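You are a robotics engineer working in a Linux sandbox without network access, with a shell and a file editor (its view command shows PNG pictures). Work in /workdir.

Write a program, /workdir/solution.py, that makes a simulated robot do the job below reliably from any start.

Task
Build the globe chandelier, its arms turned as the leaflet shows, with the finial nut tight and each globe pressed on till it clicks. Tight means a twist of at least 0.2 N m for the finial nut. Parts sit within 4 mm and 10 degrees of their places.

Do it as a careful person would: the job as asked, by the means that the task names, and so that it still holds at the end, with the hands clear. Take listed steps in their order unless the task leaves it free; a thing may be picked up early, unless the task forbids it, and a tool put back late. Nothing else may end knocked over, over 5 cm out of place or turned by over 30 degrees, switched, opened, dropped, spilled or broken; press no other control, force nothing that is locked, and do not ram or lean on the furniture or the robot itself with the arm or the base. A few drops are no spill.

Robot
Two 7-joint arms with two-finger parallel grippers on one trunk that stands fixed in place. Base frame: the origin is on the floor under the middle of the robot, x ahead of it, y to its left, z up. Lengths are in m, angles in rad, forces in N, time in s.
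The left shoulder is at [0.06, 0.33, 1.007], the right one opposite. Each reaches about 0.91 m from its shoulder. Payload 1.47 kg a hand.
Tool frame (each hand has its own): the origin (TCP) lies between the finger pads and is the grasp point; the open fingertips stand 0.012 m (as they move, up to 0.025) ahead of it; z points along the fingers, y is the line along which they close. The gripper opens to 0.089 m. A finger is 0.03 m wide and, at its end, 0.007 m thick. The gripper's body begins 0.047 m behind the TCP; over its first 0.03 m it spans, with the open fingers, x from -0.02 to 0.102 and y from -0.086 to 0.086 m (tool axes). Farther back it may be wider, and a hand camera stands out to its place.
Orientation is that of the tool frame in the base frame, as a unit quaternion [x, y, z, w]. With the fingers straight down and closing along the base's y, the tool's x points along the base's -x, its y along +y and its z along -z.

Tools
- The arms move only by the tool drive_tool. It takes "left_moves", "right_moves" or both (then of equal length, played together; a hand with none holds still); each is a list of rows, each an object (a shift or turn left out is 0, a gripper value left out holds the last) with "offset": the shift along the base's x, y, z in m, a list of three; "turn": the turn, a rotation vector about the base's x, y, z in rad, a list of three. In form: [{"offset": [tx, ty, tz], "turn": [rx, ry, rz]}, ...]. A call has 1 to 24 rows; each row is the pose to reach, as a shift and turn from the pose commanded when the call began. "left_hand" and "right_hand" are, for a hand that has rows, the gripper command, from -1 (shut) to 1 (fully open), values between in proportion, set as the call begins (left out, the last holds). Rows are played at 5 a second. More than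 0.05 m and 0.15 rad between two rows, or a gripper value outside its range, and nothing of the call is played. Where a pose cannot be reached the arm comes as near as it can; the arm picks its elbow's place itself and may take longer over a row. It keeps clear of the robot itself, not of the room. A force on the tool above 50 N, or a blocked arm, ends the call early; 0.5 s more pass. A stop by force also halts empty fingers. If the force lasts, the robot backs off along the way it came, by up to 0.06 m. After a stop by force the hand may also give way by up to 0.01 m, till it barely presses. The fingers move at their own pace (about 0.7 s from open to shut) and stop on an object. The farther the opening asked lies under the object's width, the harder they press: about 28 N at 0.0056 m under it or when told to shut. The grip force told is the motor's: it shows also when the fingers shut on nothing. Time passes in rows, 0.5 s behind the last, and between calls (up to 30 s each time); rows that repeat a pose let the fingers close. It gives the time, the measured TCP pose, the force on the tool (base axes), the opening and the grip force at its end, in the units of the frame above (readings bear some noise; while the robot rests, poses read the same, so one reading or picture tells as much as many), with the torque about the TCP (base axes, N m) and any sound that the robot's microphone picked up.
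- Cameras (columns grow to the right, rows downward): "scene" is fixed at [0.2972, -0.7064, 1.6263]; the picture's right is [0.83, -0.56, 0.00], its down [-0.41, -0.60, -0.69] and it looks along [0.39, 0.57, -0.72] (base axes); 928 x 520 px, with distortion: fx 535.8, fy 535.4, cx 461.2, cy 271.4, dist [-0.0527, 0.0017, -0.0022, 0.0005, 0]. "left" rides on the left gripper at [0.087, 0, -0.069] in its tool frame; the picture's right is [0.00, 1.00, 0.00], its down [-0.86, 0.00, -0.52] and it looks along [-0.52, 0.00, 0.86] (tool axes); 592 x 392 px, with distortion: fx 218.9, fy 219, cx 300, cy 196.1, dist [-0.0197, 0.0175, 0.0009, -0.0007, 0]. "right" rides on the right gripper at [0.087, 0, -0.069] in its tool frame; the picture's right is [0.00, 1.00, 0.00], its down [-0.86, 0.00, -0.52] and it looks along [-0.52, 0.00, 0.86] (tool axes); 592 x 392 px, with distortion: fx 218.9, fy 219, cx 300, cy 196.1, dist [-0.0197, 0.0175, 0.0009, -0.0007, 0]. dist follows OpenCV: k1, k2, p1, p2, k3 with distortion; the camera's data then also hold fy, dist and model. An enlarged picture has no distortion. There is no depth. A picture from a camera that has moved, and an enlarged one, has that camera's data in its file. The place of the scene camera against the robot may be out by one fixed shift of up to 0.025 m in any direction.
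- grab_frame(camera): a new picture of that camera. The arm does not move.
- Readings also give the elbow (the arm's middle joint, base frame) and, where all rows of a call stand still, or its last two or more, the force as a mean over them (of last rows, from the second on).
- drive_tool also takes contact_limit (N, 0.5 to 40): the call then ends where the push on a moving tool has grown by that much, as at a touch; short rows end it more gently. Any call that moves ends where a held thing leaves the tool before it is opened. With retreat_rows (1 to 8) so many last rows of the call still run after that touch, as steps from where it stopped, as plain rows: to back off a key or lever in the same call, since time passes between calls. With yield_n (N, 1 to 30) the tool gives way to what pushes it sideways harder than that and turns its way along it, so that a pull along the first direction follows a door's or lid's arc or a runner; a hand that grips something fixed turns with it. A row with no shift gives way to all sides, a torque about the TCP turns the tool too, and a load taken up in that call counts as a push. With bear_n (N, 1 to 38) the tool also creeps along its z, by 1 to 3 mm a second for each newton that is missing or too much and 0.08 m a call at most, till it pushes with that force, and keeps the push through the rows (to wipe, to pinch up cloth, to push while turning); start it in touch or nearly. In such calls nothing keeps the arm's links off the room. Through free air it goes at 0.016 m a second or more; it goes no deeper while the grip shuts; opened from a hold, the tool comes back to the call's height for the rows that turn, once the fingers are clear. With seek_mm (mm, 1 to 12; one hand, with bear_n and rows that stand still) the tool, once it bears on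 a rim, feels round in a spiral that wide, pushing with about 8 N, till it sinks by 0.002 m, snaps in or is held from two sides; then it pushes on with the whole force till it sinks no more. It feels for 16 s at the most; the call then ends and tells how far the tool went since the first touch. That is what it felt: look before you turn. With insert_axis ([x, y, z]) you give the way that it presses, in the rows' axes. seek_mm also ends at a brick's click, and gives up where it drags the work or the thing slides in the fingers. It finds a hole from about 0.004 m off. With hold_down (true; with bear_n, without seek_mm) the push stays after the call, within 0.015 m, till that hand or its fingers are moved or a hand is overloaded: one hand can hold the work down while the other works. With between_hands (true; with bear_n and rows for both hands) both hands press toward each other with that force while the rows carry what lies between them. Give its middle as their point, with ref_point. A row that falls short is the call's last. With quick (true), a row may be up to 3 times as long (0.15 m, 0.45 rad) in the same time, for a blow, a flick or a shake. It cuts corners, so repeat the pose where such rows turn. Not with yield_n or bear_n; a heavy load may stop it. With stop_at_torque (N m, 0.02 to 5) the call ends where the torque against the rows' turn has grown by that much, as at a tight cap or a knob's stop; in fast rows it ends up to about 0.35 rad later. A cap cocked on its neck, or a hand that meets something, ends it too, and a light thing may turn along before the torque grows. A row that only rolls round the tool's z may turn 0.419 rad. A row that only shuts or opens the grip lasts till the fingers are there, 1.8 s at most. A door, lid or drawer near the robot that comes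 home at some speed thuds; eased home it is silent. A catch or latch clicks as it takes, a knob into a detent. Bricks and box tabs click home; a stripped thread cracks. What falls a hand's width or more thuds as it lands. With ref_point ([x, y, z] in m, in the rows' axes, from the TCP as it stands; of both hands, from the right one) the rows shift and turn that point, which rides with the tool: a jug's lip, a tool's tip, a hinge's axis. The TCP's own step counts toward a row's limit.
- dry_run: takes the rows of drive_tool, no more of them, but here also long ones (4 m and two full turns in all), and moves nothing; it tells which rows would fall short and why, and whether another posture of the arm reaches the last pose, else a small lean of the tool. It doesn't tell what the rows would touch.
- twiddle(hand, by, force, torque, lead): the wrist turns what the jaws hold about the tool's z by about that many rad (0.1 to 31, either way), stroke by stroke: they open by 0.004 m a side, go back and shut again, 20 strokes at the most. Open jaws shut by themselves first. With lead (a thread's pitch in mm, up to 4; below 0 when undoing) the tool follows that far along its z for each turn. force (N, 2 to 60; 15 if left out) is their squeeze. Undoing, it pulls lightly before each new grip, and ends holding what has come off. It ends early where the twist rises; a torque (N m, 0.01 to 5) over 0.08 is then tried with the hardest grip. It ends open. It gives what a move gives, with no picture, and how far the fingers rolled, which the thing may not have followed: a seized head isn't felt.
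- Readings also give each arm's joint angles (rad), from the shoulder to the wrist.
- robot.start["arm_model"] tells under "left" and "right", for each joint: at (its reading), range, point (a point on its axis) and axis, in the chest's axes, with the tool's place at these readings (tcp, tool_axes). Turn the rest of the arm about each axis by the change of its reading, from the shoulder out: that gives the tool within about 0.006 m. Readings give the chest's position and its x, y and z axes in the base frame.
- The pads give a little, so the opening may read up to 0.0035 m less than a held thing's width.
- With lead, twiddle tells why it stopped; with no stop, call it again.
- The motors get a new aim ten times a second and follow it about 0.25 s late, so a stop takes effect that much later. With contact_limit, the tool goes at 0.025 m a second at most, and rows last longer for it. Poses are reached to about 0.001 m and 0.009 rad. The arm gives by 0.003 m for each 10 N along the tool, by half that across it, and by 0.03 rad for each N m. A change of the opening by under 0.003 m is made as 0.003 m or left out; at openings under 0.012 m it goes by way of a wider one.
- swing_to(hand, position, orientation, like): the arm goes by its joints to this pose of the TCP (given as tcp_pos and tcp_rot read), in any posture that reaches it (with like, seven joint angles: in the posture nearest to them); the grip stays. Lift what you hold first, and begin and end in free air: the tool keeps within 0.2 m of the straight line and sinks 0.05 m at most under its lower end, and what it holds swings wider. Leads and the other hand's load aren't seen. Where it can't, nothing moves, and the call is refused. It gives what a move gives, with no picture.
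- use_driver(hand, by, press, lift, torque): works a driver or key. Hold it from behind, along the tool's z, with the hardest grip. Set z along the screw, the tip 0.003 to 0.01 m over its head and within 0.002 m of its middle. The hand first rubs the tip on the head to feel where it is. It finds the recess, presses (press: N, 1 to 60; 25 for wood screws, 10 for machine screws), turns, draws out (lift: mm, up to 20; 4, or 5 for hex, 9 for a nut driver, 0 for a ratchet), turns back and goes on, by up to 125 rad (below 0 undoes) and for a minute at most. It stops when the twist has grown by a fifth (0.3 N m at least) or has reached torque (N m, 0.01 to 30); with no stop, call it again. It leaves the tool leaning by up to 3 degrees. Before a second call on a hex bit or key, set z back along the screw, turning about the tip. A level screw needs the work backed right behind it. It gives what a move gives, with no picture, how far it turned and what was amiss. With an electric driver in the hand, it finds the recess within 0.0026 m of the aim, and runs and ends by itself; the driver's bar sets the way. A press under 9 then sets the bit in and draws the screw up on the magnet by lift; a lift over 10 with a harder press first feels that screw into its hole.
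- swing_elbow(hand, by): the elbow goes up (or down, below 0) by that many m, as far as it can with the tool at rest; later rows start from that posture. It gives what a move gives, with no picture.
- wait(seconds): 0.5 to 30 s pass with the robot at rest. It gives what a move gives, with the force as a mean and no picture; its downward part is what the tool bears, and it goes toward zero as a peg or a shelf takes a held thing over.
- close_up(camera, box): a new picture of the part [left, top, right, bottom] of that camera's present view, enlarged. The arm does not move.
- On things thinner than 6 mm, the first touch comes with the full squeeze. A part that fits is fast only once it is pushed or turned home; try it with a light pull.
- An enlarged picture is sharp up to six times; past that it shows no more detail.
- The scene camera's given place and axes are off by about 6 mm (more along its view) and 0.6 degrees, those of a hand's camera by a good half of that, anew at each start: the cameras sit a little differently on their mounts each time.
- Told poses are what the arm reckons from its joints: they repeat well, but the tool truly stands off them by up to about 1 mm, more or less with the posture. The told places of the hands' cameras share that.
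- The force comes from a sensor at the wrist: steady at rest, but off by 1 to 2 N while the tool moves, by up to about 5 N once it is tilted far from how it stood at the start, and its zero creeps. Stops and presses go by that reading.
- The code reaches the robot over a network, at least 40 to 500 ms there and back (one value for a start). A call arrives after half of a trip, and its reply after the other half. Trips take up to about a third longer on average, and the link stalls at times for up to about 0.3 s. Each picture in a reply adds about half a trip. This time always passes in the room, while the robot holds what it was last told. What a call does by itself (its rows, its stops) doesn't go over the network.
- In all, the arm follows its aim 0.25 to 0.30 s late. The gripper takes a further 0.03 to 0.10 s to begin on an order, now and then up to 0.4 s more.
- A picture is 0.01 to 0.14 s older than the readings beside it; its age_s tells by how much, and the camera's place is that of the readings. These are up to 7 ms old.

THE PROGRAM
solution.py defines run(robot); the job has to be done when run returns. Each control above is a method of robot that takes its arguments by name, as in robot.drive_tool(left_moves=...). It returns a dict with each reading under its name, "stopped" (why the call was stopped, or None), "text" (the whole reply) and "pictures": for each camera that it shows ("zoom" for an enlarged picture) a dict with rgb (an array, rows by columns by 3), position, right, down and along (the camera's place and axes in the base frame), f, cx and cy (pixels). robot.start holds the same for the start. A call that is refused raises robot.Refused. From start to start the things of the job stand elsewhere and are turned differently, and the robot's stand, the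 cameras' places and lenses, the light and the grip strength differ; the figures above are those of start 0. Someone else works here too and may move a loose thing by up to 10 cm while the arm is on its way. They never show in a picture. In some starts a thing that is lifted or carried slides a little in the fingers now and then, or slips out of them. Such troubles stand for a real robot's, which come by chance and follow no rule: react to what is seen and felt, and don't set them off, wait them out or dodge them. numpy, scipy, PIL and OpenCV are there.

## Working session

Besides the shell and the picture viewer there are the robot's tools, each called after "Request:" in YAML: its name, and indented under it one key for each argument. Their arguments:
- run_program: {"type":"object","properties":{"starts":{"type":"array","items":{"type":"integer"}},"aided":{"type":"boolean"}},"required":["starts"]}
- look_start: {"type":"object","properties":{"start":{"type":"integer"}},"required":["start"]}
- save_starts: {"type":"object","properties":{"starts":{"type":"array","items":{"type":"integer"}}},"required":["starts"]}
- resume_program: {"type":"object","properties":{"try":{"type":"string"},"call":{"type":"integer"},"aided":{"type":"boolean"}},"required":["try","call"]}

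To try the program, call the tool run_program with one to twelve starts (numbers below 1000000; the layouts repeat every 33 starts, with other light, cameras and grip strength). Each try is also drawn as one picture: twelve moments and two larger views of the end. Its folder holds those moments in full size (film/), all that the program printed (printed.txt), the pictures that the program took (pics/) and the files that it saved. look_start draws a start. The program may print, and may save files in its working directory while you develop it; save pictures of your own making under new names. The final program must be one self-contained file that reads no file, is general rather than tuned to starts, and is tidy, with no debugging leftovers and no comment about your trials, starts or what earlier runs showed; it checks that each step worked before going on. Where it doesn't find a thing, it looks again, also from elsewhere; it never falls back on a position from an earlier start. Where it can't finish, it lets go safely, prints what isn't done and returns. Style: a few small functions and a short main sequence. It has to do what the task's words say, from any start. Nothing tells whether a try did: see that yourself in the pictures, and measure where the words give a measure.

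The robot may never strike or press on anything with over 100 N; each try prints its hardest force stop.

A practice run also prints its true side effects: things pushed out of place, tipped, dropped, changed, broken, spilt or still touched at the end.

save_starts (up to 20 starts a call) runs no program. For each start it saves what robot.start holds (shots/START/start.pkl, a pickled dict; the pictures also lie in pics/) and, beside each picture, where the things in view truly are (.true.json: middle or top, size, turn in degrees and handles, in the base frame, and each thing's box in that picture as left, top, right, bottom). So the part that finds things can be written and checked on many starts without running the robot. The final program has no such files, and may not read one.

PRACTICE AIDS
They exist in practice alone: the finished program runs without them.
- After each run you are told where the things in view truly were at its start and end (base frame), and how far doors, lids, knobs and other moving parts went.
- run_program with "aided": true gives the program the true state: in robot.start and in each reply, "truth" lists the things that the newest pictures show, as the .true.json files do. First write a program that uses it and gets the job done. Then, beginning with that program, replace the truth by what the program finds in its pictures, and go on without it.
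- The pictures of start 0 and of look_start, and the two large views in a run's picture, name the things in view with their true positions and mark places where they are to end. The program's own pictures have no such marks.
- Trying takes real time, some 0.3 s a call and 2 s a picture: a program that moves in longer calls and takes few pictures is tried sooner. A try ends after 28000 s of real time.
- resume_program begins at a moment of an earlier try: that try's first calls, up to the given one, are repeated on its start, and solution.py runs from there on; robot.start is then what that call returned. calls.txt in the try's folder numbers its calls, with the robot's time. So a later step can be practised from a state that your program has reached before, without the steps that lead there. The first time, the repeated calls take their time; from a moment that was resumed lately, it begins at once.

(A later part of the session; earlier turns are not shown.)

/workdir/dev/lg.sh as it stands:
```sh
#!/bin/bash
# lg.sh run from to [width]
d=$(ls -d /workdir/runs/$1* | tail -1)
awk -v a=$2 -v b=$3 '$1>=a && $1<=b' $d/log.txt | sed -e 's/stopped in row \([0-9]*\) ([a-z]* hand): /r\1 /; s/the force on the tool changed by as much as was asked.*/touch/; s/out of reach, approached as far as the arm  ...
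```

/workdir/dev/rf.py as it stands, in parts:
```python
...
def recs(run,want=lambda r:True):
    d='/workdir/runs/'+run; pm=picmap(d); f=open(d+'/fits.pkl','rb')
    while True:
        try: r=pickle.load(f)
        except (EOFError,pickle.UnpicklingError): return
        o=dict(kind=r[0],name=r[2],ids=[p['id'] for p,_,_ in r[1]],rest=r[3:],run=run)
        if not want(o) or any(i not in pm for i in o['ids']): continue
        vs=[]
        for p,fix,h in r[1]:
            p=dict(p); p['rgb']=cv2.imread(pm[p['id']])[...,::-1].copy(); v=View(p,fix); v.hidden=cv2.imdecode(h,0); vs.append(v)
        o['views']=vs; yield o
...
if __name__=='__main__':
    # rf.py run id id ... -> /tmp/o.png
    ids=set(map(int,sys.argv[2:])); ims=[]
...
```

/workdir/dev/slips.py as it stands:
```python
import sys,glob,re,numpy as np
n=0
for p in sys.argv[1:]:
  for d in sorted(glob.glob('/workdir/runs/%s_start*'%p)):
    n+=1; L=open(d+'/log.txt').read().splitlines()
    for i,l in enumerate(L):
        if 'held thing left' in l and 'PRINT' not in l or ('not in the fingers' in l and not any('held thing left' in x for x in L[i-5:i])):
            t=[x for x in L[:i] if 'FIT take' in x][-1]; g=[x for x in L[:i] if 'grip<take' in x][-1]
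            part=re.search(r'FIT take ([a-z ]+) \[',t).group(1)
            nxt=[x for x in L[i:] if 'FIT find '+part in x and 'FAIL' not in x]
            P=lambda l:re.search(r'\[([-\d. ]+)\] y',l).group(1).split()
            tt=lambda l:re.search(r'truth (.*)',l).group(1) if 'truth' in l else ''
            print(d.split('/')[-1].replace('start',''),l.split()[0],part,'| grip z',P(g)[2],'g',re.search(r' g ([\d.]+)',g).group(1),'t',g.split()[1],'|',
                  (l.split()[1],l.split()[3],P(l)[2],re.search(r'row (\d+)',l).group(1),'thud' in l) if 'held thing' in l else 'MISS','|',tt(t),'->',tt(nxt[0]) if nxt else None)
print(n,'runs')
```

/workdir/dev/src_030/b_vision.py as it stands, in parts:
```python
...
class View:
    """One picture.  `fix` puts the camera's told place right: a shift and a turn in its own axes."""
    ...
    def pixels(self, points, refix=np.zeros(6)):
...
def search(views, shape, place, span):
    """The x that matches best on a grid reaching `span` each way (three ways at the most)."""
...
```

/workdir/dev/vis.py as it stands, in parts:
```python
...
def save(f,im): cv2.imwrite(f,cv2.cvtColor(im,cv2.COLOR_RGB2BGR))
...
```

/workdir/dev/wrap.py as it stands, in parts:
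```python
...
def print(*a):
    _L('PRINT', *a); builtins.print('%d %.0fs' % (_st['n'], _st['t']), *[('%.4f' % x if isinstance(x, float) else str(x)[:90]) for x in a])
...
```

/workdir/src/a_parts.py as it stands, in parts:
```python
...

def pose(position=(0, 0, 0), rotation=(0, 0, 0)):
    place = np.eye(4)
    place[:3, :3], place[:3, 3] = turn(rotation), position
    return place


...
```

```bash
cd /workdir; python dev/slips.py 030 | cut -c1-220; dev/lg.sh 030_start262147 183 275 170 | grep -v "FIT find.*FAIL"
```

```text
030_141421 256 finial nut | grip z 0.7703 g 0.0268 t 358s | ('361s', 'take<pick_up', '0.8408', '5', False) | [0.719, -0.424] z0.740 y-59 t0 -> [0.716, -0.427] z0.740 y-58 t0
030_262147 194 sleeve | grip z 0.7763 g 0.023 t 328s | ('331s', 'take<pick_up', '0.8502', '5', False) | [0.573, -0.418] z0.740 y-77 t0 -> [0.537, -0.422] z0.738 y-86 t90
030_262147 214 sleeve | grip z 0.7727 g 0.0238 t 360s | ('363s', 'take<fetch', '0.853', '5', False) | [0.537, -0.422] z0.738 y-86 t90 -> [0.492, -0.426] z0.740 y-101 t180
030_314159 110 sleeve | grip z 0.7763 g 0.0 t 165s | MISS | [0.631, -0.454] z0.740 y-72 t0 -> [0.68, -0.415] z0.740 y-68 t0
030_446688 256 finial nut | grip z 0.769 g 0.0268 t 373s | ('377s', 'travel<look_past_load', '0.9821', '5', True) | [0.717, -0.455] z0.740 y-103 t0 -> [0.57, -0.517] z0.740 y-103 t0
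030_912003 141 medium arm | grip z 0.7686 g 0.0121 t 223s | ('226s', 'take<pick_up', '0.8279', '4', False) | [0.734, 0.429] z0.740 y25 t0 -> [0.733, 0.429] z0.740 y26 t0
030_912003 226 short arm | grip z 0.7696 g 0.0121 t 354s | ('356s', 'take<pick_up', '0.8494', '5', False) | [0.691, 0.22] z0.740 y-9 t0 -> [0.692, 0.227] z0.740 y-16 t0
12 runs
183 314s SPOT sleeve ['0.572 -0.416 0']
184 314s FIT find sleeve [184] (0.5729 -0.4180 0.7405 y-0.0 r-0.0 p-0.0) q0.92 d [ 0.9 -2. 0.5] truth [0.573,-0.418] z0.740 y-77 t0
184 314s FIT find sleeve [184] (0.5717 -0.4142 0.7400 y-84.0 r0.0 p0.0) q0.47 d [-1.6 -0.8 0. ] truth [0.573,-0.418] z0.740 y-77 t0
185 316s r grip<release [ 0.6001 -0.3299 1.0299] y-20 l0.2 F [-0.1,-0.2,0.4] T [0.01,-0.03,-0.01] g 0.0499 q 0.3 0.2 -2.8 
186 319s r travel<take [ 0.5728 -0.4384 1.0154] y-90 l0.2 F [-0.1,-0.1,0.2] T [-0.01,-0.01,-0.01] g 0.0499 q 0.2 0.2 -1.8 
187 321s r travel<take [ 0.5728 -0.4381 0.8557] y-90 l0.3 F [0.0,-0.1,0.6] T [0.0,-0.01,-0.01] g 0.0499 q 0.2 0.3 -1.9 
188 321s FIT take sleeve [188] (0.5726 -0.4174 0.7411 y-90.0 r0.0 p-0.0) q0.98 d [-0.6 -0.3 0.7] truth [0.573,-0.418] z0.740 y-77 t0
189 323s r grip<take [ 0.5726 -0.4381 0.8555] y-90 l0.3 F [0.0,-0.1,0.3] T [0.0,0.0,-0.01] g 0.0347 q 0.2 0.3 -1.9 
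190 324s r take<pick_up [ 0.573 -0.4173 0.8257] y-90 l0.3 F [0.1,-0.1,0.3] T [0.0,0.0,-0.01] g 0.0347 q 0.2 0.4 -1.9 
191 327s r take<pick_up [ 0.5727 -0.4168 0.7761] y-90 l0.2 F [-0.1,-0.2,0.1] T [0.01,-0.02,-0.01] g 0.0347 q 0.2 0.5 -1.9 
192 328s r grip<take [ 0.5726 -0.4167 0.7763] y-90 l0.2 F [-0.2,-0.1,0.5] T [-0.01,-0.03,-0.01] g 0.023 q 0.2 0.5 -1.9 
193 329s r take<pick_up [ 0.5723 -0.4167 0.7821] y-90 l0.2 F [-0.3,-0.2,0.0] T [0.0,-0.05,0.0] g 0.023 q 0.2 0.5 -1.9 
194 331s r take<pick_up [ 0.5725 -0.4172 0.8502] y-90 l0.4 F [0.0,0.0,0.1] T [-0.02,-0.01,0.0] g 0.0 q 0.2 0.3 -1.9 STOP r5 the held thing left the tool; the commanded po
195 332s r grip<release [ 0.5725 -0.4171 0.8502] y-90 l0.2 F [0.1,-0.2,0.2] T [0.0,0.01,-0.01] g 0.0499 q 0.2 0.3 -1.9 
196 333s r take<pick_up [ 0.5724 -0.417 0.8559] y-90 l0.2 F [-0.1,-0.3,0.3] T [0.02,-0.01,-0.02] g 0.0499 q 0.2 0.3 -1.9 
196 333s PRINT Trying again: the sleeve is not in the fingers.
197 335s r travel<park [ 0.5722 -0.4169 1.0151] y-90 l0.3 F [0.0,-0.1,0.2] T [-0.01,-0.02,0.0] g 0.0499 q 0.2 0.2 -1.8 
198 337s r travel<park [ 0.4601 -0.3601 1.0293] y-45 l0.2 F [-0.2,-0.1,0.3] T [-0.01,-0.03,-0.01] g 0.0499 q 0.3 -0.3 -2.3 
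199 338s r swing<park [ 0.4605 -0.3602 1.0301] y-45 l0.1 F [0.0,-0.1,0.5] T [-0.01,0.0,0.0] g 0.0499 q 0.0 -0.3 -2.4 
200 340s r grip<release [ 0.4604 -0.3602 1.0301] y-45 l0.1 F [0.0,-0.1,0.3] T [0.0,-0.01,0.0] g 0.0889 q 0.0 -0.3 -2.4 
201 342s r travel<sightings [ 0.5997 -0.3296 1.0303] y-20 l0.1 F [0.0,-0.2,0.7] T [0.0,-0.03,-0.02] g 0.0889 q 0.1 0.2 -2.8 
202 342s SPOT sleeve ['0.536 -0.412 0']
203 342s FIT find sleeve [203] (0.5354 -0.4072 0.7400 y-175.7 r0.0 p-0.0) q0.61 d [ 1.8 -4.5 -0. ] truth [0.537,-0.422] z0.738 y-86 t90
203 342s FIT find sleeve [203] (0.5366 -0.4217 0.7402 y-175.9 r-0.0 p-0.0) q0.87 d [2. 9.5 0.2] truth [0.537,-0.422] z0.738 y-86 t90
204 344s r grip<release [ 0.5999 -0.33 1.0298] y-20 l0.2 F [0.1,-0.2,0.3] T [0.0,0.0,0.0] g 0.0499 q 0.1 0.2 -2.8 
205 350s r travel<take [ 0.4789 -0.4176 1.016 ] y-163 l27.9 F [-0.1,1.6,0.3] T [-0.22,-0.03,-0.11] g 0.0499 q -0.2 -0.5 -0.7 
206 351s r travel<take [ 0.4687 -0.4262 1.0153] y-176 l30.1 F [0.0,1.6,0.1] T [-0.22,0.01,-0.11] g 0.0499 q -0.2 -0.5 -0.5 
207 353s r travel<take [ 0.4685 -0.427 0.8406] y-176 l30.1 F [0.0,1.5,0.3] T [-0.21,0.01,-0.11] g 0.0499 q 0.5 -0.1 -1.4 
208 353s FIT take sleeve [208] (0.5359 -0.4214 0.7409 y-175.7 r-0.0 p0.0) q0.97 d [ 0.6 -0.3 0.7] truth [0.537,-0.422] z0.738 y-86 t90
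209 355s r grip<take [ 0.4684 -0.4269 0.8405] y-176 l30.1 F [-0.2,1.3,-0.1] T [-0.19,-0.02,-0.1] g 0.0347 q 0.5 -0.1 -1.4 
210 356s r take<fetch [ 0.5035 -0.4227 0.8158] y-176 l30.0 F [0.1,1.2,0.3] T [-0.17,0.01,-0.09] g 0.0347 q 0.5 0.1 -1.7 
211 359s r take<fetch [ 0.5283 -0.4219 0.7727] y-176 l30.0 F [-0.2,1.5,0.3] T [-0.2,-0.01,-0.11] g 0.0347 q 0.5 0.4 -1.9 
212 360s r grip<take [ 0.5282 -0.4219 0.7727] y-176 l30.0 F [-0.2,1.7,0.3] T [-0.21,-0.02,-0.12] g 0.0238 q 0.5 0.4 -1.9 
213 362s r take<fetch [ 0.5281 -0.4219 0.7787] y-176 l30.0 F [-0.7,1.4,1.1] T [-0.18,-0.02,-0.1] g 0.023 q 0.5 0.3 -1.9 
214 363s r take<fetch [ 0.5275 -0.4218 0.853 ] y-176 l30.0 F [-0.1,1.5,0.0] T [-0.22,-0.02,-0.12] g 0.0 q 0.6 0.1 -1.2 STOP r5 the held thing left the tool; the commanded
215 365s r grip<release [ 0.5276 -0.4216 0.8529] y-176 l30.0 F [-0.2,1.4,0.0] T [-0.21,-0.03,-0.11] g 0.0495 q 0.6 0.1 -1.2 
216 366s r take<fetch [ 0.4874 -0.4248 0.8418] y-176 l30.2 F [0.1,1.5,0.3] T [-0.2,0.02,-0.12] g 0.0495 q 0.6 -0.0 -1.4 
216 366s PRINT Trying again: the sleeve is not in the fingers.
217 368s r travel<park [ 0.4865 -0.4254 1.0151] y-176 l30.1 F [-0.1,1.4,0.1] T [-0.21,-0.01,-0.12] g 0.0495 q -0.1 -0.5 -0.4 
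218 373s r travel<park [ 0.4608 -0.3599 1.0297] y-45 l0.0 F [-0.1,-0.1,0.3] T [-0.01,-0.02,-0.01] g 0.0495 q 0.4 -0.3 -2.3 
219 375s r swing<park [ 0.4599 -0.3601 1.0299] y-45 l0.1 F [0.1,0.2,0.4] T [-0.04,0.01,0.0] g 0.0495 q -0.0 -0.3 -2.4 
220 376s r grip<release [ 0.4599 -0.3602 1.03 ] y-45 l0.0 F [-0.1,0.1,0.2] T [-0.03,-0.02,-0.01] g 0.0889 q -0.0 -0.3 -2.4 
221 379s r travel<survey [ 0.5265 -0.0714 1.0297] y-16 l0.1 F [-0.1,-0.4,0.3] T [0.03,-0.03,0.0] g 0.0889 q 0.3 0.2 -2.3 
222 379s SPOT stem ['0.566 -0.052 0']
224 379s FIT survey stem [223,224] (0.5611 -0.0516 0.7402 y100.8 r0.0 p0.0) q0.88 d [0.7 0.1 0.2] truth [0.561,-0.052] z0.740 y-80 t0
225 382s r grip<release [ 0.5264 -0.0716 1.03 ] y-16 l0.1 F [-0.1,-0.2,0.2] T [0.01,-0.02,-0.01] g 0.0889 q 0.3 0.2 -2.3 
226 384s r travel<sightings [ 0.6 -0.0402 1.0292] y-0 l0.2 F [-0.3,-0.2,0.3] T [0.01,-0.06,-0.02] g 0.0889 q 0.3 0.5 -2.6 
227 384s SPOT sleeve ['0.862 -0.636 0','0.578 -0.194 0','0.496 -0.408 0','0.944 0.632 0','0.474 0.288 0']
228 384s FIT find sleeve [228] (0.8728 -0.6532 0.7403 y-150.5 r-0.0 p0.0) q0.61 d [-6. 19.4 0.3] truth [0.492,-0.426] z0.740 y-101 t180
228 384s FIT find sleeve [228] (0.8718 -0.6515 0.7402 y-150.4 r-0.0 p0.0) q0.62 d [ 4. 17.9 0.2] truth [0.492,-0.426] z0.740 y-101 t180
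228 384s FIT find sleeve [228] (0.8699 -0.6480 0.7400 y-150.1 r-0.0 p0.0) q0.51 d [ 9.5 10.7 0. ] truth [0.492,-0.426] z0.740 y-101 t180
230 384s FIT find sleeve [230] (0.4928 -0.4287 0.7400 y88.4 r-0.0 p-0.0) q0.74 d [-19.1 8.5 0. ] truth [0.492,-0.426] z0.740 y-101 t180
230 384s FIT find sleeve [230] (0.4975 -0.4196 0.7401 y168.5 r-0.0 p-0.0) q0.48 d [-4.4 10.9 0.1] truth [0.492,-0.426] z0.740 y-101 t180
230 384s FIT find sleeve [230] (0.4896 -0.4187 0.7401 y-179.8 r-0.0 p0.0) q0.52 d [8.9 8.7 0.1] truth [0.492,-0.426] z0.740 y-101 t180
230 384s FIT find sleeve [230] (0.4928 -0.4287 0.7400 y-91.4 r0.0 p0.0) q1.00 d [20.8 2.2 0. ] truth [0.492,-0.426] z0.740 y-101 t180
231 388s r grip<release [ 0.5998 -0.0404 1.0295] y-0 l0.2 F [-0.2,-0.2,0.5] T [0.01,-0.04,-0.02] g 0.0495 q 0.3 0.5 -2.6 
232 392s r travel<take [ 0.4911 -0.4961 1.0154] y-91 l30.3 F [0.1,0.3,-0.1] T [-0.06,-0.01,-0.01] g 0.0495 q -0.4 0.2 -2.2 
233 394s r travel<take [ 0.4916 -0.4965 0.8407] y-91 l30.2 F [0.0,0.4,0.1] T [-0.08,-0.03,-0.02] g 0.0495 q -0.4 0.4 -2.4 
234 394s FIT take sleeve [234] (0.4965 -0.4304 0.7401 y-90.6 r-0.0 p-0.0) q0.31 FAIL d [1.7 3.8 0.1] truth [0.492,-0.426] z0.740 y-101 t180
234 394s PRINT Trying again: the sleeve is not where it should be.
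235 397s r travel<park [ 0.4917 -0.4962 1.0158] y-91 l30.0 F [0.0,0.5,0.2] T [-0.1,-0.01,-0.02] g 0.0495 q -0.4 0.2 -2.2 
236 399s r travel<park [ 0.4599 -0.3593 1.0305] y-45 l0.3 F [0.0,0.0,0.3] T [-0.03,-0.03,-0.01] g 0.0495 q -0.1 -0.3 -2.4 
237 401s r grip<release [ 0.4598 -0.3594 1.0302] y-45 l0.3 F [-0.1,0.0,0.2] T [-0.04,-0.04,-0.02] g 0.0889 q -0.1 -0.3 -2.4 
238 404s r travel<sightings [ 0.6006 -0.0406 1.0312] y-0 l0.5 F [0.0,-0.2,0.6] T [0.01,-0.01,-0.01] g 0.0889 q 0.3 0.5 -2.5 
239 404s SPOT sleeve ['0.862 -0.636 0','0.498 -0.410 0','0.576 -0.196 0','0.474 0.284 0']
240 404s FIT find sleeve [240] (0.8726 -0.6533 0.7403 y-150.5 r-0.0 p-0.0) q0.62 d [-5.8 19.5 0.3] truth [0.492,-0.426] z0.740 y-101 t180
240 404s FIT find sleeve [240] (0.8726 -0.6534 0.7403 y-150.6 r-0.0 p0.0) q0.62 d [ 4.8 19.8 0.3] truth [0.492,-0.426] z0.740 y-101 t180
240 404s FIT find sleeve [240] (0.8700 -0.6486 0.7400 y-150.1 r-0.0 p0.0) q0.51 d [10.1 11. -0. ] truth [0.492,-0.426] z0.740 y-101 t180
241 404s FIT find sleeve [241] (0.4895 -0.4193 0.7401 y-179.3 r-0.0 p0.0) q0.56 d [10.7 6.8 0.1] truth [0.492,-0.426] z0.740 y-101 t180
241 404s FIT find sleeve [241] (0.4926 -0.4291 0.7400 y-91.0 r0.0 p0.0) q1.00 d [19.9 -0.2 0. ] truth [0.492,-0.426] z0.740 y-101 t180
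242 407s r grip<release [ 0.6 -0.0406 1.0295] y-0 l0.5 F [0.0,0.0,0.5] T [-0.02,-0.03,-0.01] g 0.0495 q 0.3 0.5 -2.5 
243 411s r travel<take [ 0.4919 -0.4969 1.0158] y-91 l30.2 F [-0.3,0.6,0.3] T [-0.13,-0.04,-0.05] g 0.0495 q -0.5 0.2 -2.2 
244 413s r travel<take [ 0.4918 -0.4977 0.8413] y-91 l30.0 F [0.0,0.4,0.6] T [-0.12,-0.03,-0.03] g 0.0495 q -0.5 0.4 -2.4 
245 413s FIT take sleeve [245] (0.4956 -0.4303 0.7400 y-85.1 r0.0 p-0.0) q0.34 FAIL d [ 1.1 3. -0.1] truth [0.492,-0.426] z0.740 y-101 t180
245 413s PRINT Trying again: the sleeve is not where it should be.
246 416s r travel<park [ 0.4912 -0.4977 1.0144] y-91 l29.9 F [0.3,0.3,-0.1] T [-0.06,0.02,0.0] g 0.0495 q -0.5 0.2 -2.2 
247 418s r travel<park [ 0.4601 -0.3595 1.0308] y-45 l0.2 F [-0.4,-0.3,0.5] T [0.01,-0.07,-0.01] g 0.0495 q -0.2 -0.3 -2.5 
248 420s r grip<release [ 0.4601 -0.3591 1.0301] y-45 l0.1 F [-0.2,-0.2,0.5] T [-0.01,-0.06,-0.01] g 0.0889 q -0.2 -0.3 -2.5 
249 423s r travel<survey [ 0.5265 -0.0714 1.0301] y-16 l0.0 F [-0.5,-0.1,0.3] T [-0.01,-0.09,-0.01] g 0.0889 q 0.1 0.2 -2.3 
250 423s SPOT stem ['0.566 -0.052 0']
252 423s FIT survey stem [251,252] (0.5613 -0.0513 0.7400 y100.8 r0.0 p0.0) q0.89 d [ 0.3 -0.2 0. ] truth [0.561,-0.052] z0.740 y-80 t0
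253 426s r grip<release [ 0.5264 -0.0717 1.0302] y-16 l0.1 F [-0.3,-0.1,0.5] T [-0.01,-0.06,-0.01] g 0.0889 q 0.1 0.2 -2.3 
254 428s r travel<sightings [0.6001 0.0004 1.03 ] y-50 l0.0 F [-0.3,-0.6,0.3] T [0.05,-0.04,-0.01] g 0.0889 q 0.4 0.6 -1.6 
255 428s SPOT sleeve ['0.496 -0.418 0','0.902 -0.634 0']
256 428s FIT find sleeve [256] (0.4929 -0.4268 0.7403 y-0.0 r-0.0 p-0.0) q1.00 d [-3.1 -8.8 0.3] truth [0.492,-0.426] z0.740 y-101 t180
256 428s FIT find sleeve [256] (0.4926 -0.4295 0.7403 y83.3 r-0.0 p0.0) q0.78 d [-10.2 6.2 0.3] truth [0.492,-0.426] z0.740 y-101 t180
256 428s FIT find sleeve [256] (0.4967 -0.4211 0.7400 y172.9 r-0.0 p0.0) q0.55 d [-1.5 2.8 0. ] truth [0.492,-0.426] z0.740 y-101 t180
256 428s FIT find sleeve [256] (0.4967 -0.4210 0.7400 y172.9 r-0.0 p0.0) q0.54 d [0.1 3.1 0. ] truth [0.492,-0.426] z0.740 y-101 t180
256 428s FIT find sleeve [256] (0.4926 -0.4295 0.7403 y-96.7 r-0.0 p-0.0) q0.93 d [12. -0.3 0.3] truth [0.492,-0.426] z0.740 y-101 t180
257 431s r grip<release [0.6001 0.0003 1.0301] y-50 l0.1 F [-0.3,-0.2,0.4] T [0.0,-0.05,-0.01] g 0.0495 q 0.4 0.6 -1.6 
258 434s r travel<take [ 0.5094 -0.4368 1.0148] y-30 l0.1 F [-0.1,0.0,0.3] T [-0.02,-0.03,0.0] g 0.0495 q -0.3 -0.1 -2.9 
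259 436s r travel<take [ 0.5109 -0.4374 0.8551] y-30 l0.0 F [-0.2,-0.1,0.6] T [0.0,-0.05,-0.01] g 0.0495 q -0.3 0.1 -2.8 
260 436s FIT take sleeve [260] (0.4912 -0.4252 0.7412 y-30.0 r-0.0 p-0.0) q0.97 d [-2.3 0.5 0.9] truth [0.492,-0.426] z0.740 y-101 t180
261 438s r grip<take [ 0.5106 -0.4374 0.8552] y-30 l0.0 F [-0.1,-0.2,0.2] T [0.01,-0.03,-0.01] g 0.0347 q -0.3 0.1 -2.8 
262 439s r take<pick_up [ 0.4913 -0.4246 0.8264] y-30 l0.1 F [-0.2,-0.2,0.3] T [0.0,-0.04,0.0] g 0.0347 q -0.3 0.1 -2.8 
263 442s r take<pick_up [ 0.4907 -0.4248 0.7759] y-30 l0.0 F [-0.2,-0.1,0.6] T [-0.02,-0.04,0.0] g 0.0347 q -0.3 0.3 -2.8 
264 443s r grip<take [ 0.4907 -0.4248 0.7762] y-30 l0.0 F [-0.4,-0.2,0.7] T [-0.01,-0.06,0.0] g 0.0238 q -0.3 0.3 -2.8 
265 444s r take<pick_up [ 0.4903 -0.4244 0.7818] y-30 l0.0 F [-0.2,0.0,0.2] T [-0.02,-0.04,-0.01] g 0.0238 q -0.3 0.2 -2.8 
266 446s r take<pick_up [ 0.4904 -0.4246 0.8558] y-30 l0.0 F [-0.4,0.0,0.0] T [-0.02,-0.07,-0.02] g 0.0238 q -0.3 0.1 -2.8 
267 448s r travel<look_past_load [ 0.4907 -0.4252 1.0158] y-30 l0.0 F [-0.3,-0.1,0.2] T [-0.01,-0.05,-0.01] g 0.0238 q -0.3 -0.1 -2.8 
268 451s r travel<look_past_load [ 0.5673 -0.0813 1.0151] y-79 l0.3 F [0.0,-0.5,0.3] T [0.04,-0.03,-0.01] g 0.0238 q 0.2 0.3 -1.2 
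269 452s r travel<look_past_load [ 0.5667 -0.0808 0.9814] y-80 l0.2 F [-0.3,0.0,-0.1] T [-0.02,-0.06,0.0] g 0.0238 q 0.2 0.3 -1.2 
271 452s FIT sight stem [270,271] (0.5609 -0.0514 0.7400 y100.0 r-0.0 p-0.0) q0.90 d [ 0. 0.4 -0. ] truth [0.561,-0.052] z0.740 y-80 t0
272 452s FIT check_hold sleeve [272] (0.5665 -0.0813 0.9468 y-79.3 r0.0 p-0.1) q1.00 d [-0.1 -0.2 0.4] truth [0.567,-0.082] z0.946 y-150 t180
273 455s r lower<put_on [ 0.5609 -0.0509 0.9693] y-80 l0.2 F [-0.2,0.0,0.3] T [-0.03,-0.04,-0.01] g 0.0238 q 0.2 0.4 -1.1 
274 459s r lower<put_on [ 0.5614 -0.0504 0.9063] y-80 l0.2 F [-2.0,-0.6,5.7] T [-0.11,0.03,-0.02] g 0.0238 q 0.2 0.4 -1.1 
275 461s r lower<put_on [ 0.5614 -0.0505 0.9063] y-80 l0.2 F [-0.7,0.2,1.0] T [-0.04,-0.05,-0.01] g 0.0238 q 0.2 0.4 -1.1 STOP r1 touch
```

```bash
cd /workdir; dev/lg.sh 030_start446688 254 266 190 | grep -v "FIT find.*FAIL" | head -20; for s in 0 5 9 14; do grep -E "FIT (find|take|check_hold) finial" runs/029_start$s/log.txt | grep -v " t0$" | awk '{k=$1; if(k!=p) print "'$s'", $0; p=k}' | grep -E "d \[ *-?[0-9]\.|take|check" | cut -c1-170 | head -9; done
```

```text
254 374s r take<pick_up [ 0.7184 -0.455 0.7756] y-90 l0.3 F [-0.5,-0.4,-1.2] T [0.08,-0.07,-0.01] g 0.0268 q -0.0 0.9 -1.9 
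255 376s r take<pick_up [ 0.7181 -0.4551 0.849 ] y-90 l0.1 F [0.1,-0.5,-1.4] T [0.09,0.01,-0.01] g 0.0268 q -0.0 0.8 -1.9 
256 377s r travel<look_past_load [ 0.7086 -0.4531 0.9821] y-90 l0.2 F [0.1,-0.6,-0.7] T [0.1,0.0,-0.01] g 0.0 q -0.1 0.7 -1.8 STOP r5 the held thing left the tool; the commanded pose is now 
256 377s PRINT Trying again: a move r5 the held thing left the tool; the commanded pose is now the measured one.
257 378s r grip<release [ 0.7084 -0.4532 0.9824] y-90 l0.2 F [-0.5,-0.4,-0.2] T [0.08,-0.07,-0.02] g 0.0496 q -0.1 0.7 -1.8 
258 380s r travel<park [ 0.7067 -0.453 1.0146] y-90 l0.2 F [0.1,-0.3,-0.4] T [0.06,0.01,-0.01] g 0.0496 q -0.1 0.8 -1.8 
259 383s r travel<park [ 0.4608 -0.3599 1.03 ] y-45 l0.2 F [0.1,-0.6,-0.5] T [0.11,0.01,-0.02] g 0.0496 q 0.1 -0.3 -2.4 
260 385s r grip<release [ 0.4607 -0.3598 1.0299] y-45 l0.2 F [0.1,-0.5,-0.7] T [0.1,0.01,-0.02] g 0.0888 q 0.1 -0.3 -2.4 
261 387s r travel<sightings [ 0.5998 -0.3298 1.0302] y-20 l0.3 F [0.2,-0.6,-0.3] T [0.1,0.01,-0.02] g 0.0888 q 0.1 0.2 -2.8 
262 387s SPOT finial nut ['0.570 -0.514 0']
263 387s FIT find finial nut [263] (0.5700 -0.5165 0.7400 y-0.0 r0.0 p0.0) q1.00 d [-0. -2.5 0. ] truth [0.57,-0.517] z0.740 y-103 t0
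264 389s r grip<release [ 0.5995 -0.3296 1.0299] y-20 l0.2 F [0.0,-0.4,-0.6] T [0.06,-0.01,0.0] g 0.0496 q 0.1 0.2 -2.8 
265 391s r travel<take [ 0.5698 -0.5369 1.0144] y-90 l0.3 F [-0.6,-0.6,-0.5] T [0.09,-0.08,0.0] g 0.0496 q -0.1 0.3 -2.0 
266 393s r travel<take [ 0.5698 -0.5364 0.8489] y-90 l0.1 F [-0.4,-0.3,-0.1] T [0.05,-0.06,-0.01] g 0.0496 q -0.1 0.4 -2.1 
0 114 208s FIT find finial nut [114] (0.7045 -0.4819 0.7400 y-0.0 r-0.0 p0.0) q0.45  d [-7.5  6.1 -0. ] truth [0.707, -0.487] z0.732 y73 t152
0 117 214s FIT find finial nut [117] (0.5977 0.2400 0.7401 y0.0 r0.0 p-0.0) q0.62  d [-2.3  4.   0.1] truth [0.707, -0.487] z0.732 y73 t152
0 118 214s FIT find finial nut [118] (0.6981 -0.4658 0.7398 y-0.0 r0.0 p-0.0) q0.55  d [-9.9 20.2 -0.2] truth [0.707, -0.487] z0.732 y73 t152
0 127 230s FIT find finial nut [127] (0.7048 -0.4817 0.7400 y-0.0 r-0.0 p-0.0) q0.47  d [-7.2  6.3  0. ] truth [0.707, -0.487] z0.732 y73 t152
0 130 235s FIT find finial nut [130] (0.5981 0.2399 0.7401 y0.0 r0.0 p0.0) q0.60  d [-1.9  3.9  0.1] truth [0.707, -0.487] z0.732 y73 t152
0 131 235s FIT find finial nut [131] (0.7025 -0.4742 0.7398 y-0.0 r0.0 p-0.0) q0.44 FAIL d [-7.5 11.8 -0.2] truth [0.707, -0.487] z0.732 y73 t152
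0 139 251s FIT find finial nut [139] (0.5976 0.2399 0.7401 y-0.0 r0.0 p0.0) q0.56  d [-2.4  3.9  0.1] truth [0.707, -0.487] z0.732 y73 t152
0 140 251s FIT find finial nut [140] (0.7020 -0.4751 0.7398 y0.0 r0.0 p0.0) q0.51  d [-6.  10.9 -0.2] truth [0.707, -0.487] z0.732 y73 t152
0 149 270s FIT find finial nut [149] (0.5977 0.2400 0.7401 y0.0 r0.0 p0.0) q0.60  d [-2.3  4.   0.1] truth [0.707, -0.487] z0.732 y73 t152
5 78 111s FIT find finial nut [78] (0.7315 -0.4745 0.7399 y0.0 r-0.0 p-0.0) q0.56  d [ 1.5 -0.5 -0.1] truth [0.724, -0.475] z0.732 y-17 t127
5 81 115s FIT find finial nut [81] (0.6026 0.2299 0.7401 y0.0 r0.0 p-0.0) q0.58  d [-1.4  3.9  0.1] truth [0.724, -0.475] z0.732 y-17 t127
5 82 115s FIT find finial nut [82] (0.7288 -0.4798 0.7400 y0.0 r-0.0 p0.0) q0.55  d [-1.2 -3.8  0. ] truth [0.724, -0.475] z0.732 y-17 t127
5 83 115s FIT find finial nut [83] (0.6061 0.3140 0.7401 y-0.0 r0.0 p-0.0) q0.65  d [-1.9  6.   0.1] truth [0.724, -0.475] z0.732 y-17 t127
5 84 115s FIT find finial nut [84] (0.7604 0.1854 0.7401 y0.0 r-0.0 p-0.0) q0.56  d [4.4 1.4 0.1] truth [0.724, -0.475] z0.732 y-17 t127
5 85 115s FIT find finial nut [85] (0.6774 0.2016 0.7400 y0.0 r-0.0 p0.0) q0.42 FAIL d [-0.6 -0.4 -0. ] truth [0.724, -0.475] z0.732 y-17 t127
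5 86 115s FIT find finial nut [86] (0.7560 0.3041 0.7400 y-0.0 r-0.0 p-0.0) q0.38 FAIL d [-0.  -1.9 -0. ] truth [0.724, -0.475] z0.732 y-17 t127
5 89 122s FIT find finial nut [89] (0.7603 0.1841 0.7401 y-0.0 r-0.0 p-0.0) q0.69  d [4.3 0.1 0.1] truth [0.724, -0.475] z0.732 y-17 t127
5 90 122s FIT find finial nut [90] (0.6820 0.2107 0.7401 y-0.0 r-0.0 p0.0) q0.38 FAIL d [4.  6.7 0.1] truth [0.724, -0.475] z0.732 y-17 t127
9 99 166s FIT find finial nut [99] (0.6870 -0.5295 0.7400 y0.0 r-0.0 p0.0) q0.55  d [ 3.  -3.5  0. ] truth [0.683, -0.526] z0.731 y-76 t127
9 102 170s FIT find finial nut [102] (0.6581 0.2282 0.7400 y-0.0 r0.0 p-0.0) q0.55  d [-1.9  2.2  0. ] truth [0.683, -0.526] z0.731 y-76 t127
9 103 170s FIT find finial nut [103] (0.5527 0.2984 0.7401 y-0.0 r0.0 p-0.0) q0.53  d [-1.3  4.4  0.1] truth [0.683, -0.526] z0.731 y-76 t127
9 104 170s FIT find finial nut [104] (0.7361 0.2270 0.7399 y0.0 r0.0 p-0.0) q0.44 FAIL d [-1.9 -3.  -0.1] truth [0.683, -0.526] z0.731 y-76 t127
9 105 170s FIT find finial nut [105] (0.7034 0.3045 0.7400 y0.0 r0.0 p0.0) q0.45  d [ 1.4 -1.5 -0. ] truth [0.683, -0.526] z0.731 y-76 t127
9 106 170s FIT find finial nut [106] (0.8589 0.3273 0.7400 y0.0 r-0.0 p-0.0) q0.50  d [-3.1 -4.7 -0. ] truth [0.683, -0.526] z0.731 y-76 t127
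9 110 179s FIT find finial nut [110] (0.7344 0.2263 0.7400 y0.0 r-0.0 p0.0) q0.40 FAIL d [-1.6 -1.7 -0. ] truth [0.683, -0.526] z0.731 y-76 t127
9 111 179s FIT find finial nut [111] (0.8221 0.2375 0.7401 y0.0 r-0.0 p-0.0) q0.68  d [4.1 1.5 0.1] truth [0.683, -0.526] z0.731 y-76 t127
9 112 179s FIT find finial nut [112] (0.6573 0.2253 0.7400 y-0.0 r-0.0 p-0.0) q0.58  d [-2.7  3.3  0. ] truth [0.683, -0.526] z0.731 y-76 t127
14 74 103s FIT find finial nut [74] (0.6784 -0.4575 0.7403 y-0.0 r0.0 p0.0) q0.78  d [ 2.4 -1.5  0.3] truth [0.676, -0.454] z0.740 y8 t180
14 78 109s FIT take finial nut [78] (0.6765 -0.4543 0.7406 y-60.0 r0.0 p0.0) q0.62  d [-3.7  0.   0.3] truth [0.676, -0.454] z0.740 y8 t180
14 85 117s FIT check_hold finial nut [85] (0.6770 -0.4554 0.8245 y-60.0 r0.1 p3.4) q0.83  d [ 1.8 -0.4  3.7] truth [0.676, -0.454] z0.820 y8 t180
14 99 141s FIT find finial nut [99] (0.6603 -0.4780 0.7399 y0.0 r-0.0 p-0.0) q0.45 FAIL d [-3.7  6.  -0.1] truth [0.669, -0.484] z0.730 y-158 t127
14 102 145s FIT find finial nut [102] (0.6253 0.1288 0.7400 y-0.0 r0.0 p-0.0) q0.55  d [-0.7  2.8  0. ] truth [0.669, -0.484] z0.730 y-158 t127
14 103 145s FIT find finial nut [103] (0.6612 -0.4889 0.7400 y-0.0 r0.0 p0.0) q0.51  d [-0.8 -2.9  0. ] truth [0.669, -0.484] z0.730 y-158 t127
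14 104 145s FIT find finial nut [104] (0.5821 0.3102 0.7402 y0.0 r0.0 p-0.0) q0.55  d [0.1 6.2 0.2] truth [0.669, -0.484] z0.730 y-158 t127
14 105 145s FIT find finial nut [105] (0.7027 0.1338 0.7400 y-0.0 r-0.0 p-0.0) q0.37 FAIL d [ 0.7 -2.2  0. ] truth [0.669, -0.484] z0.730 y-158 t127
14 106 145s FIT find finial nut [106] (0.7873 0.1507 0.7401 y0.0 r-0.0 p-0.0) q0.50  d [3.3 0.7 0.1] truth [0.669, -0.484] z0.730 y-158 t127
```

```bash
cd /workdir/dev; cat > t_nut_make.py <<'EOF'
import re, pickle
from rf import *
out = []
for s in (0, 5, 9, 14):
    run = '029_start%d' % s; d = '/workdir/runs/' + run; T = {}
    for l in open(d + '/log.txt'):
        m = re.search(r'FIT (find|take) finial nut \[(\d+)\].*truth \[(.*?), (.*?)\] z(\S+) y(\S+) t(\S+)', l)
        if m: T[int(m[2])] = [float(a) for a in m.groups()[2:]]
    done = set()
    for r in recs(run, lambda r: r['kind'] == 'fit' and r['name'][0] == 'finial nut' and r['ids'] and r['ids'][0] in T):
        i = r['ids'][0]; t = T[i]; guess = r['rest'][1]
        if i in done or t[4] == 0 or norm(guess[:2, 3] - t[:2]) > 0.03: continue
        done.add(i); v = r['views'][0]; out.append((run, i, r['name'][1], v.picture, v.fix, v.hidden, guess, t))
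pickle.dump(out, open('nuts.pkl', 'wb')); print(len(out))
seen = {}; ims = []
for run, i, who, p, fix, h, g, t in out:
    k = (run, t[3], t[4], tuple(np.round(p['position'], 1)))
    if k in seen: continue
    seen[k] = 1; v = View(p, fix); c = v.pixels(np.array([t[0], t[1], .753])).astype(int); r = int(0.024 * p['f'] / norm(p['position'] - (t[0], t[1], .753)) * 1.2)
    im = np.pad(p['rgb'], ((r, r), (r, r), (0, 0)))[c[1]:c[1] + 2 * r, c[0]:c[0] + 2 * r]; im = cv2.resize(im, (200, 200), interpolation=cv2.INTER_CUBIC)
    cv2.putText(im, '%s %d t%d' % (run[9:], i, t[4]), (2, 14), 0, .5, (255, 255, 255), 1); ims.append(im)
print(len(ims)); ims = ims[:35] + [np.zeros((200, 200, 3), np.uint8)] * (-len(ims[:35]) % 7)
save('/tmp/o.png', np.vstack([np.hstack(ims[k:k + 7]) for k in range(0, len(ims), 7)]))
EOF
python t_nut_make.py
```

```text
64
23
```

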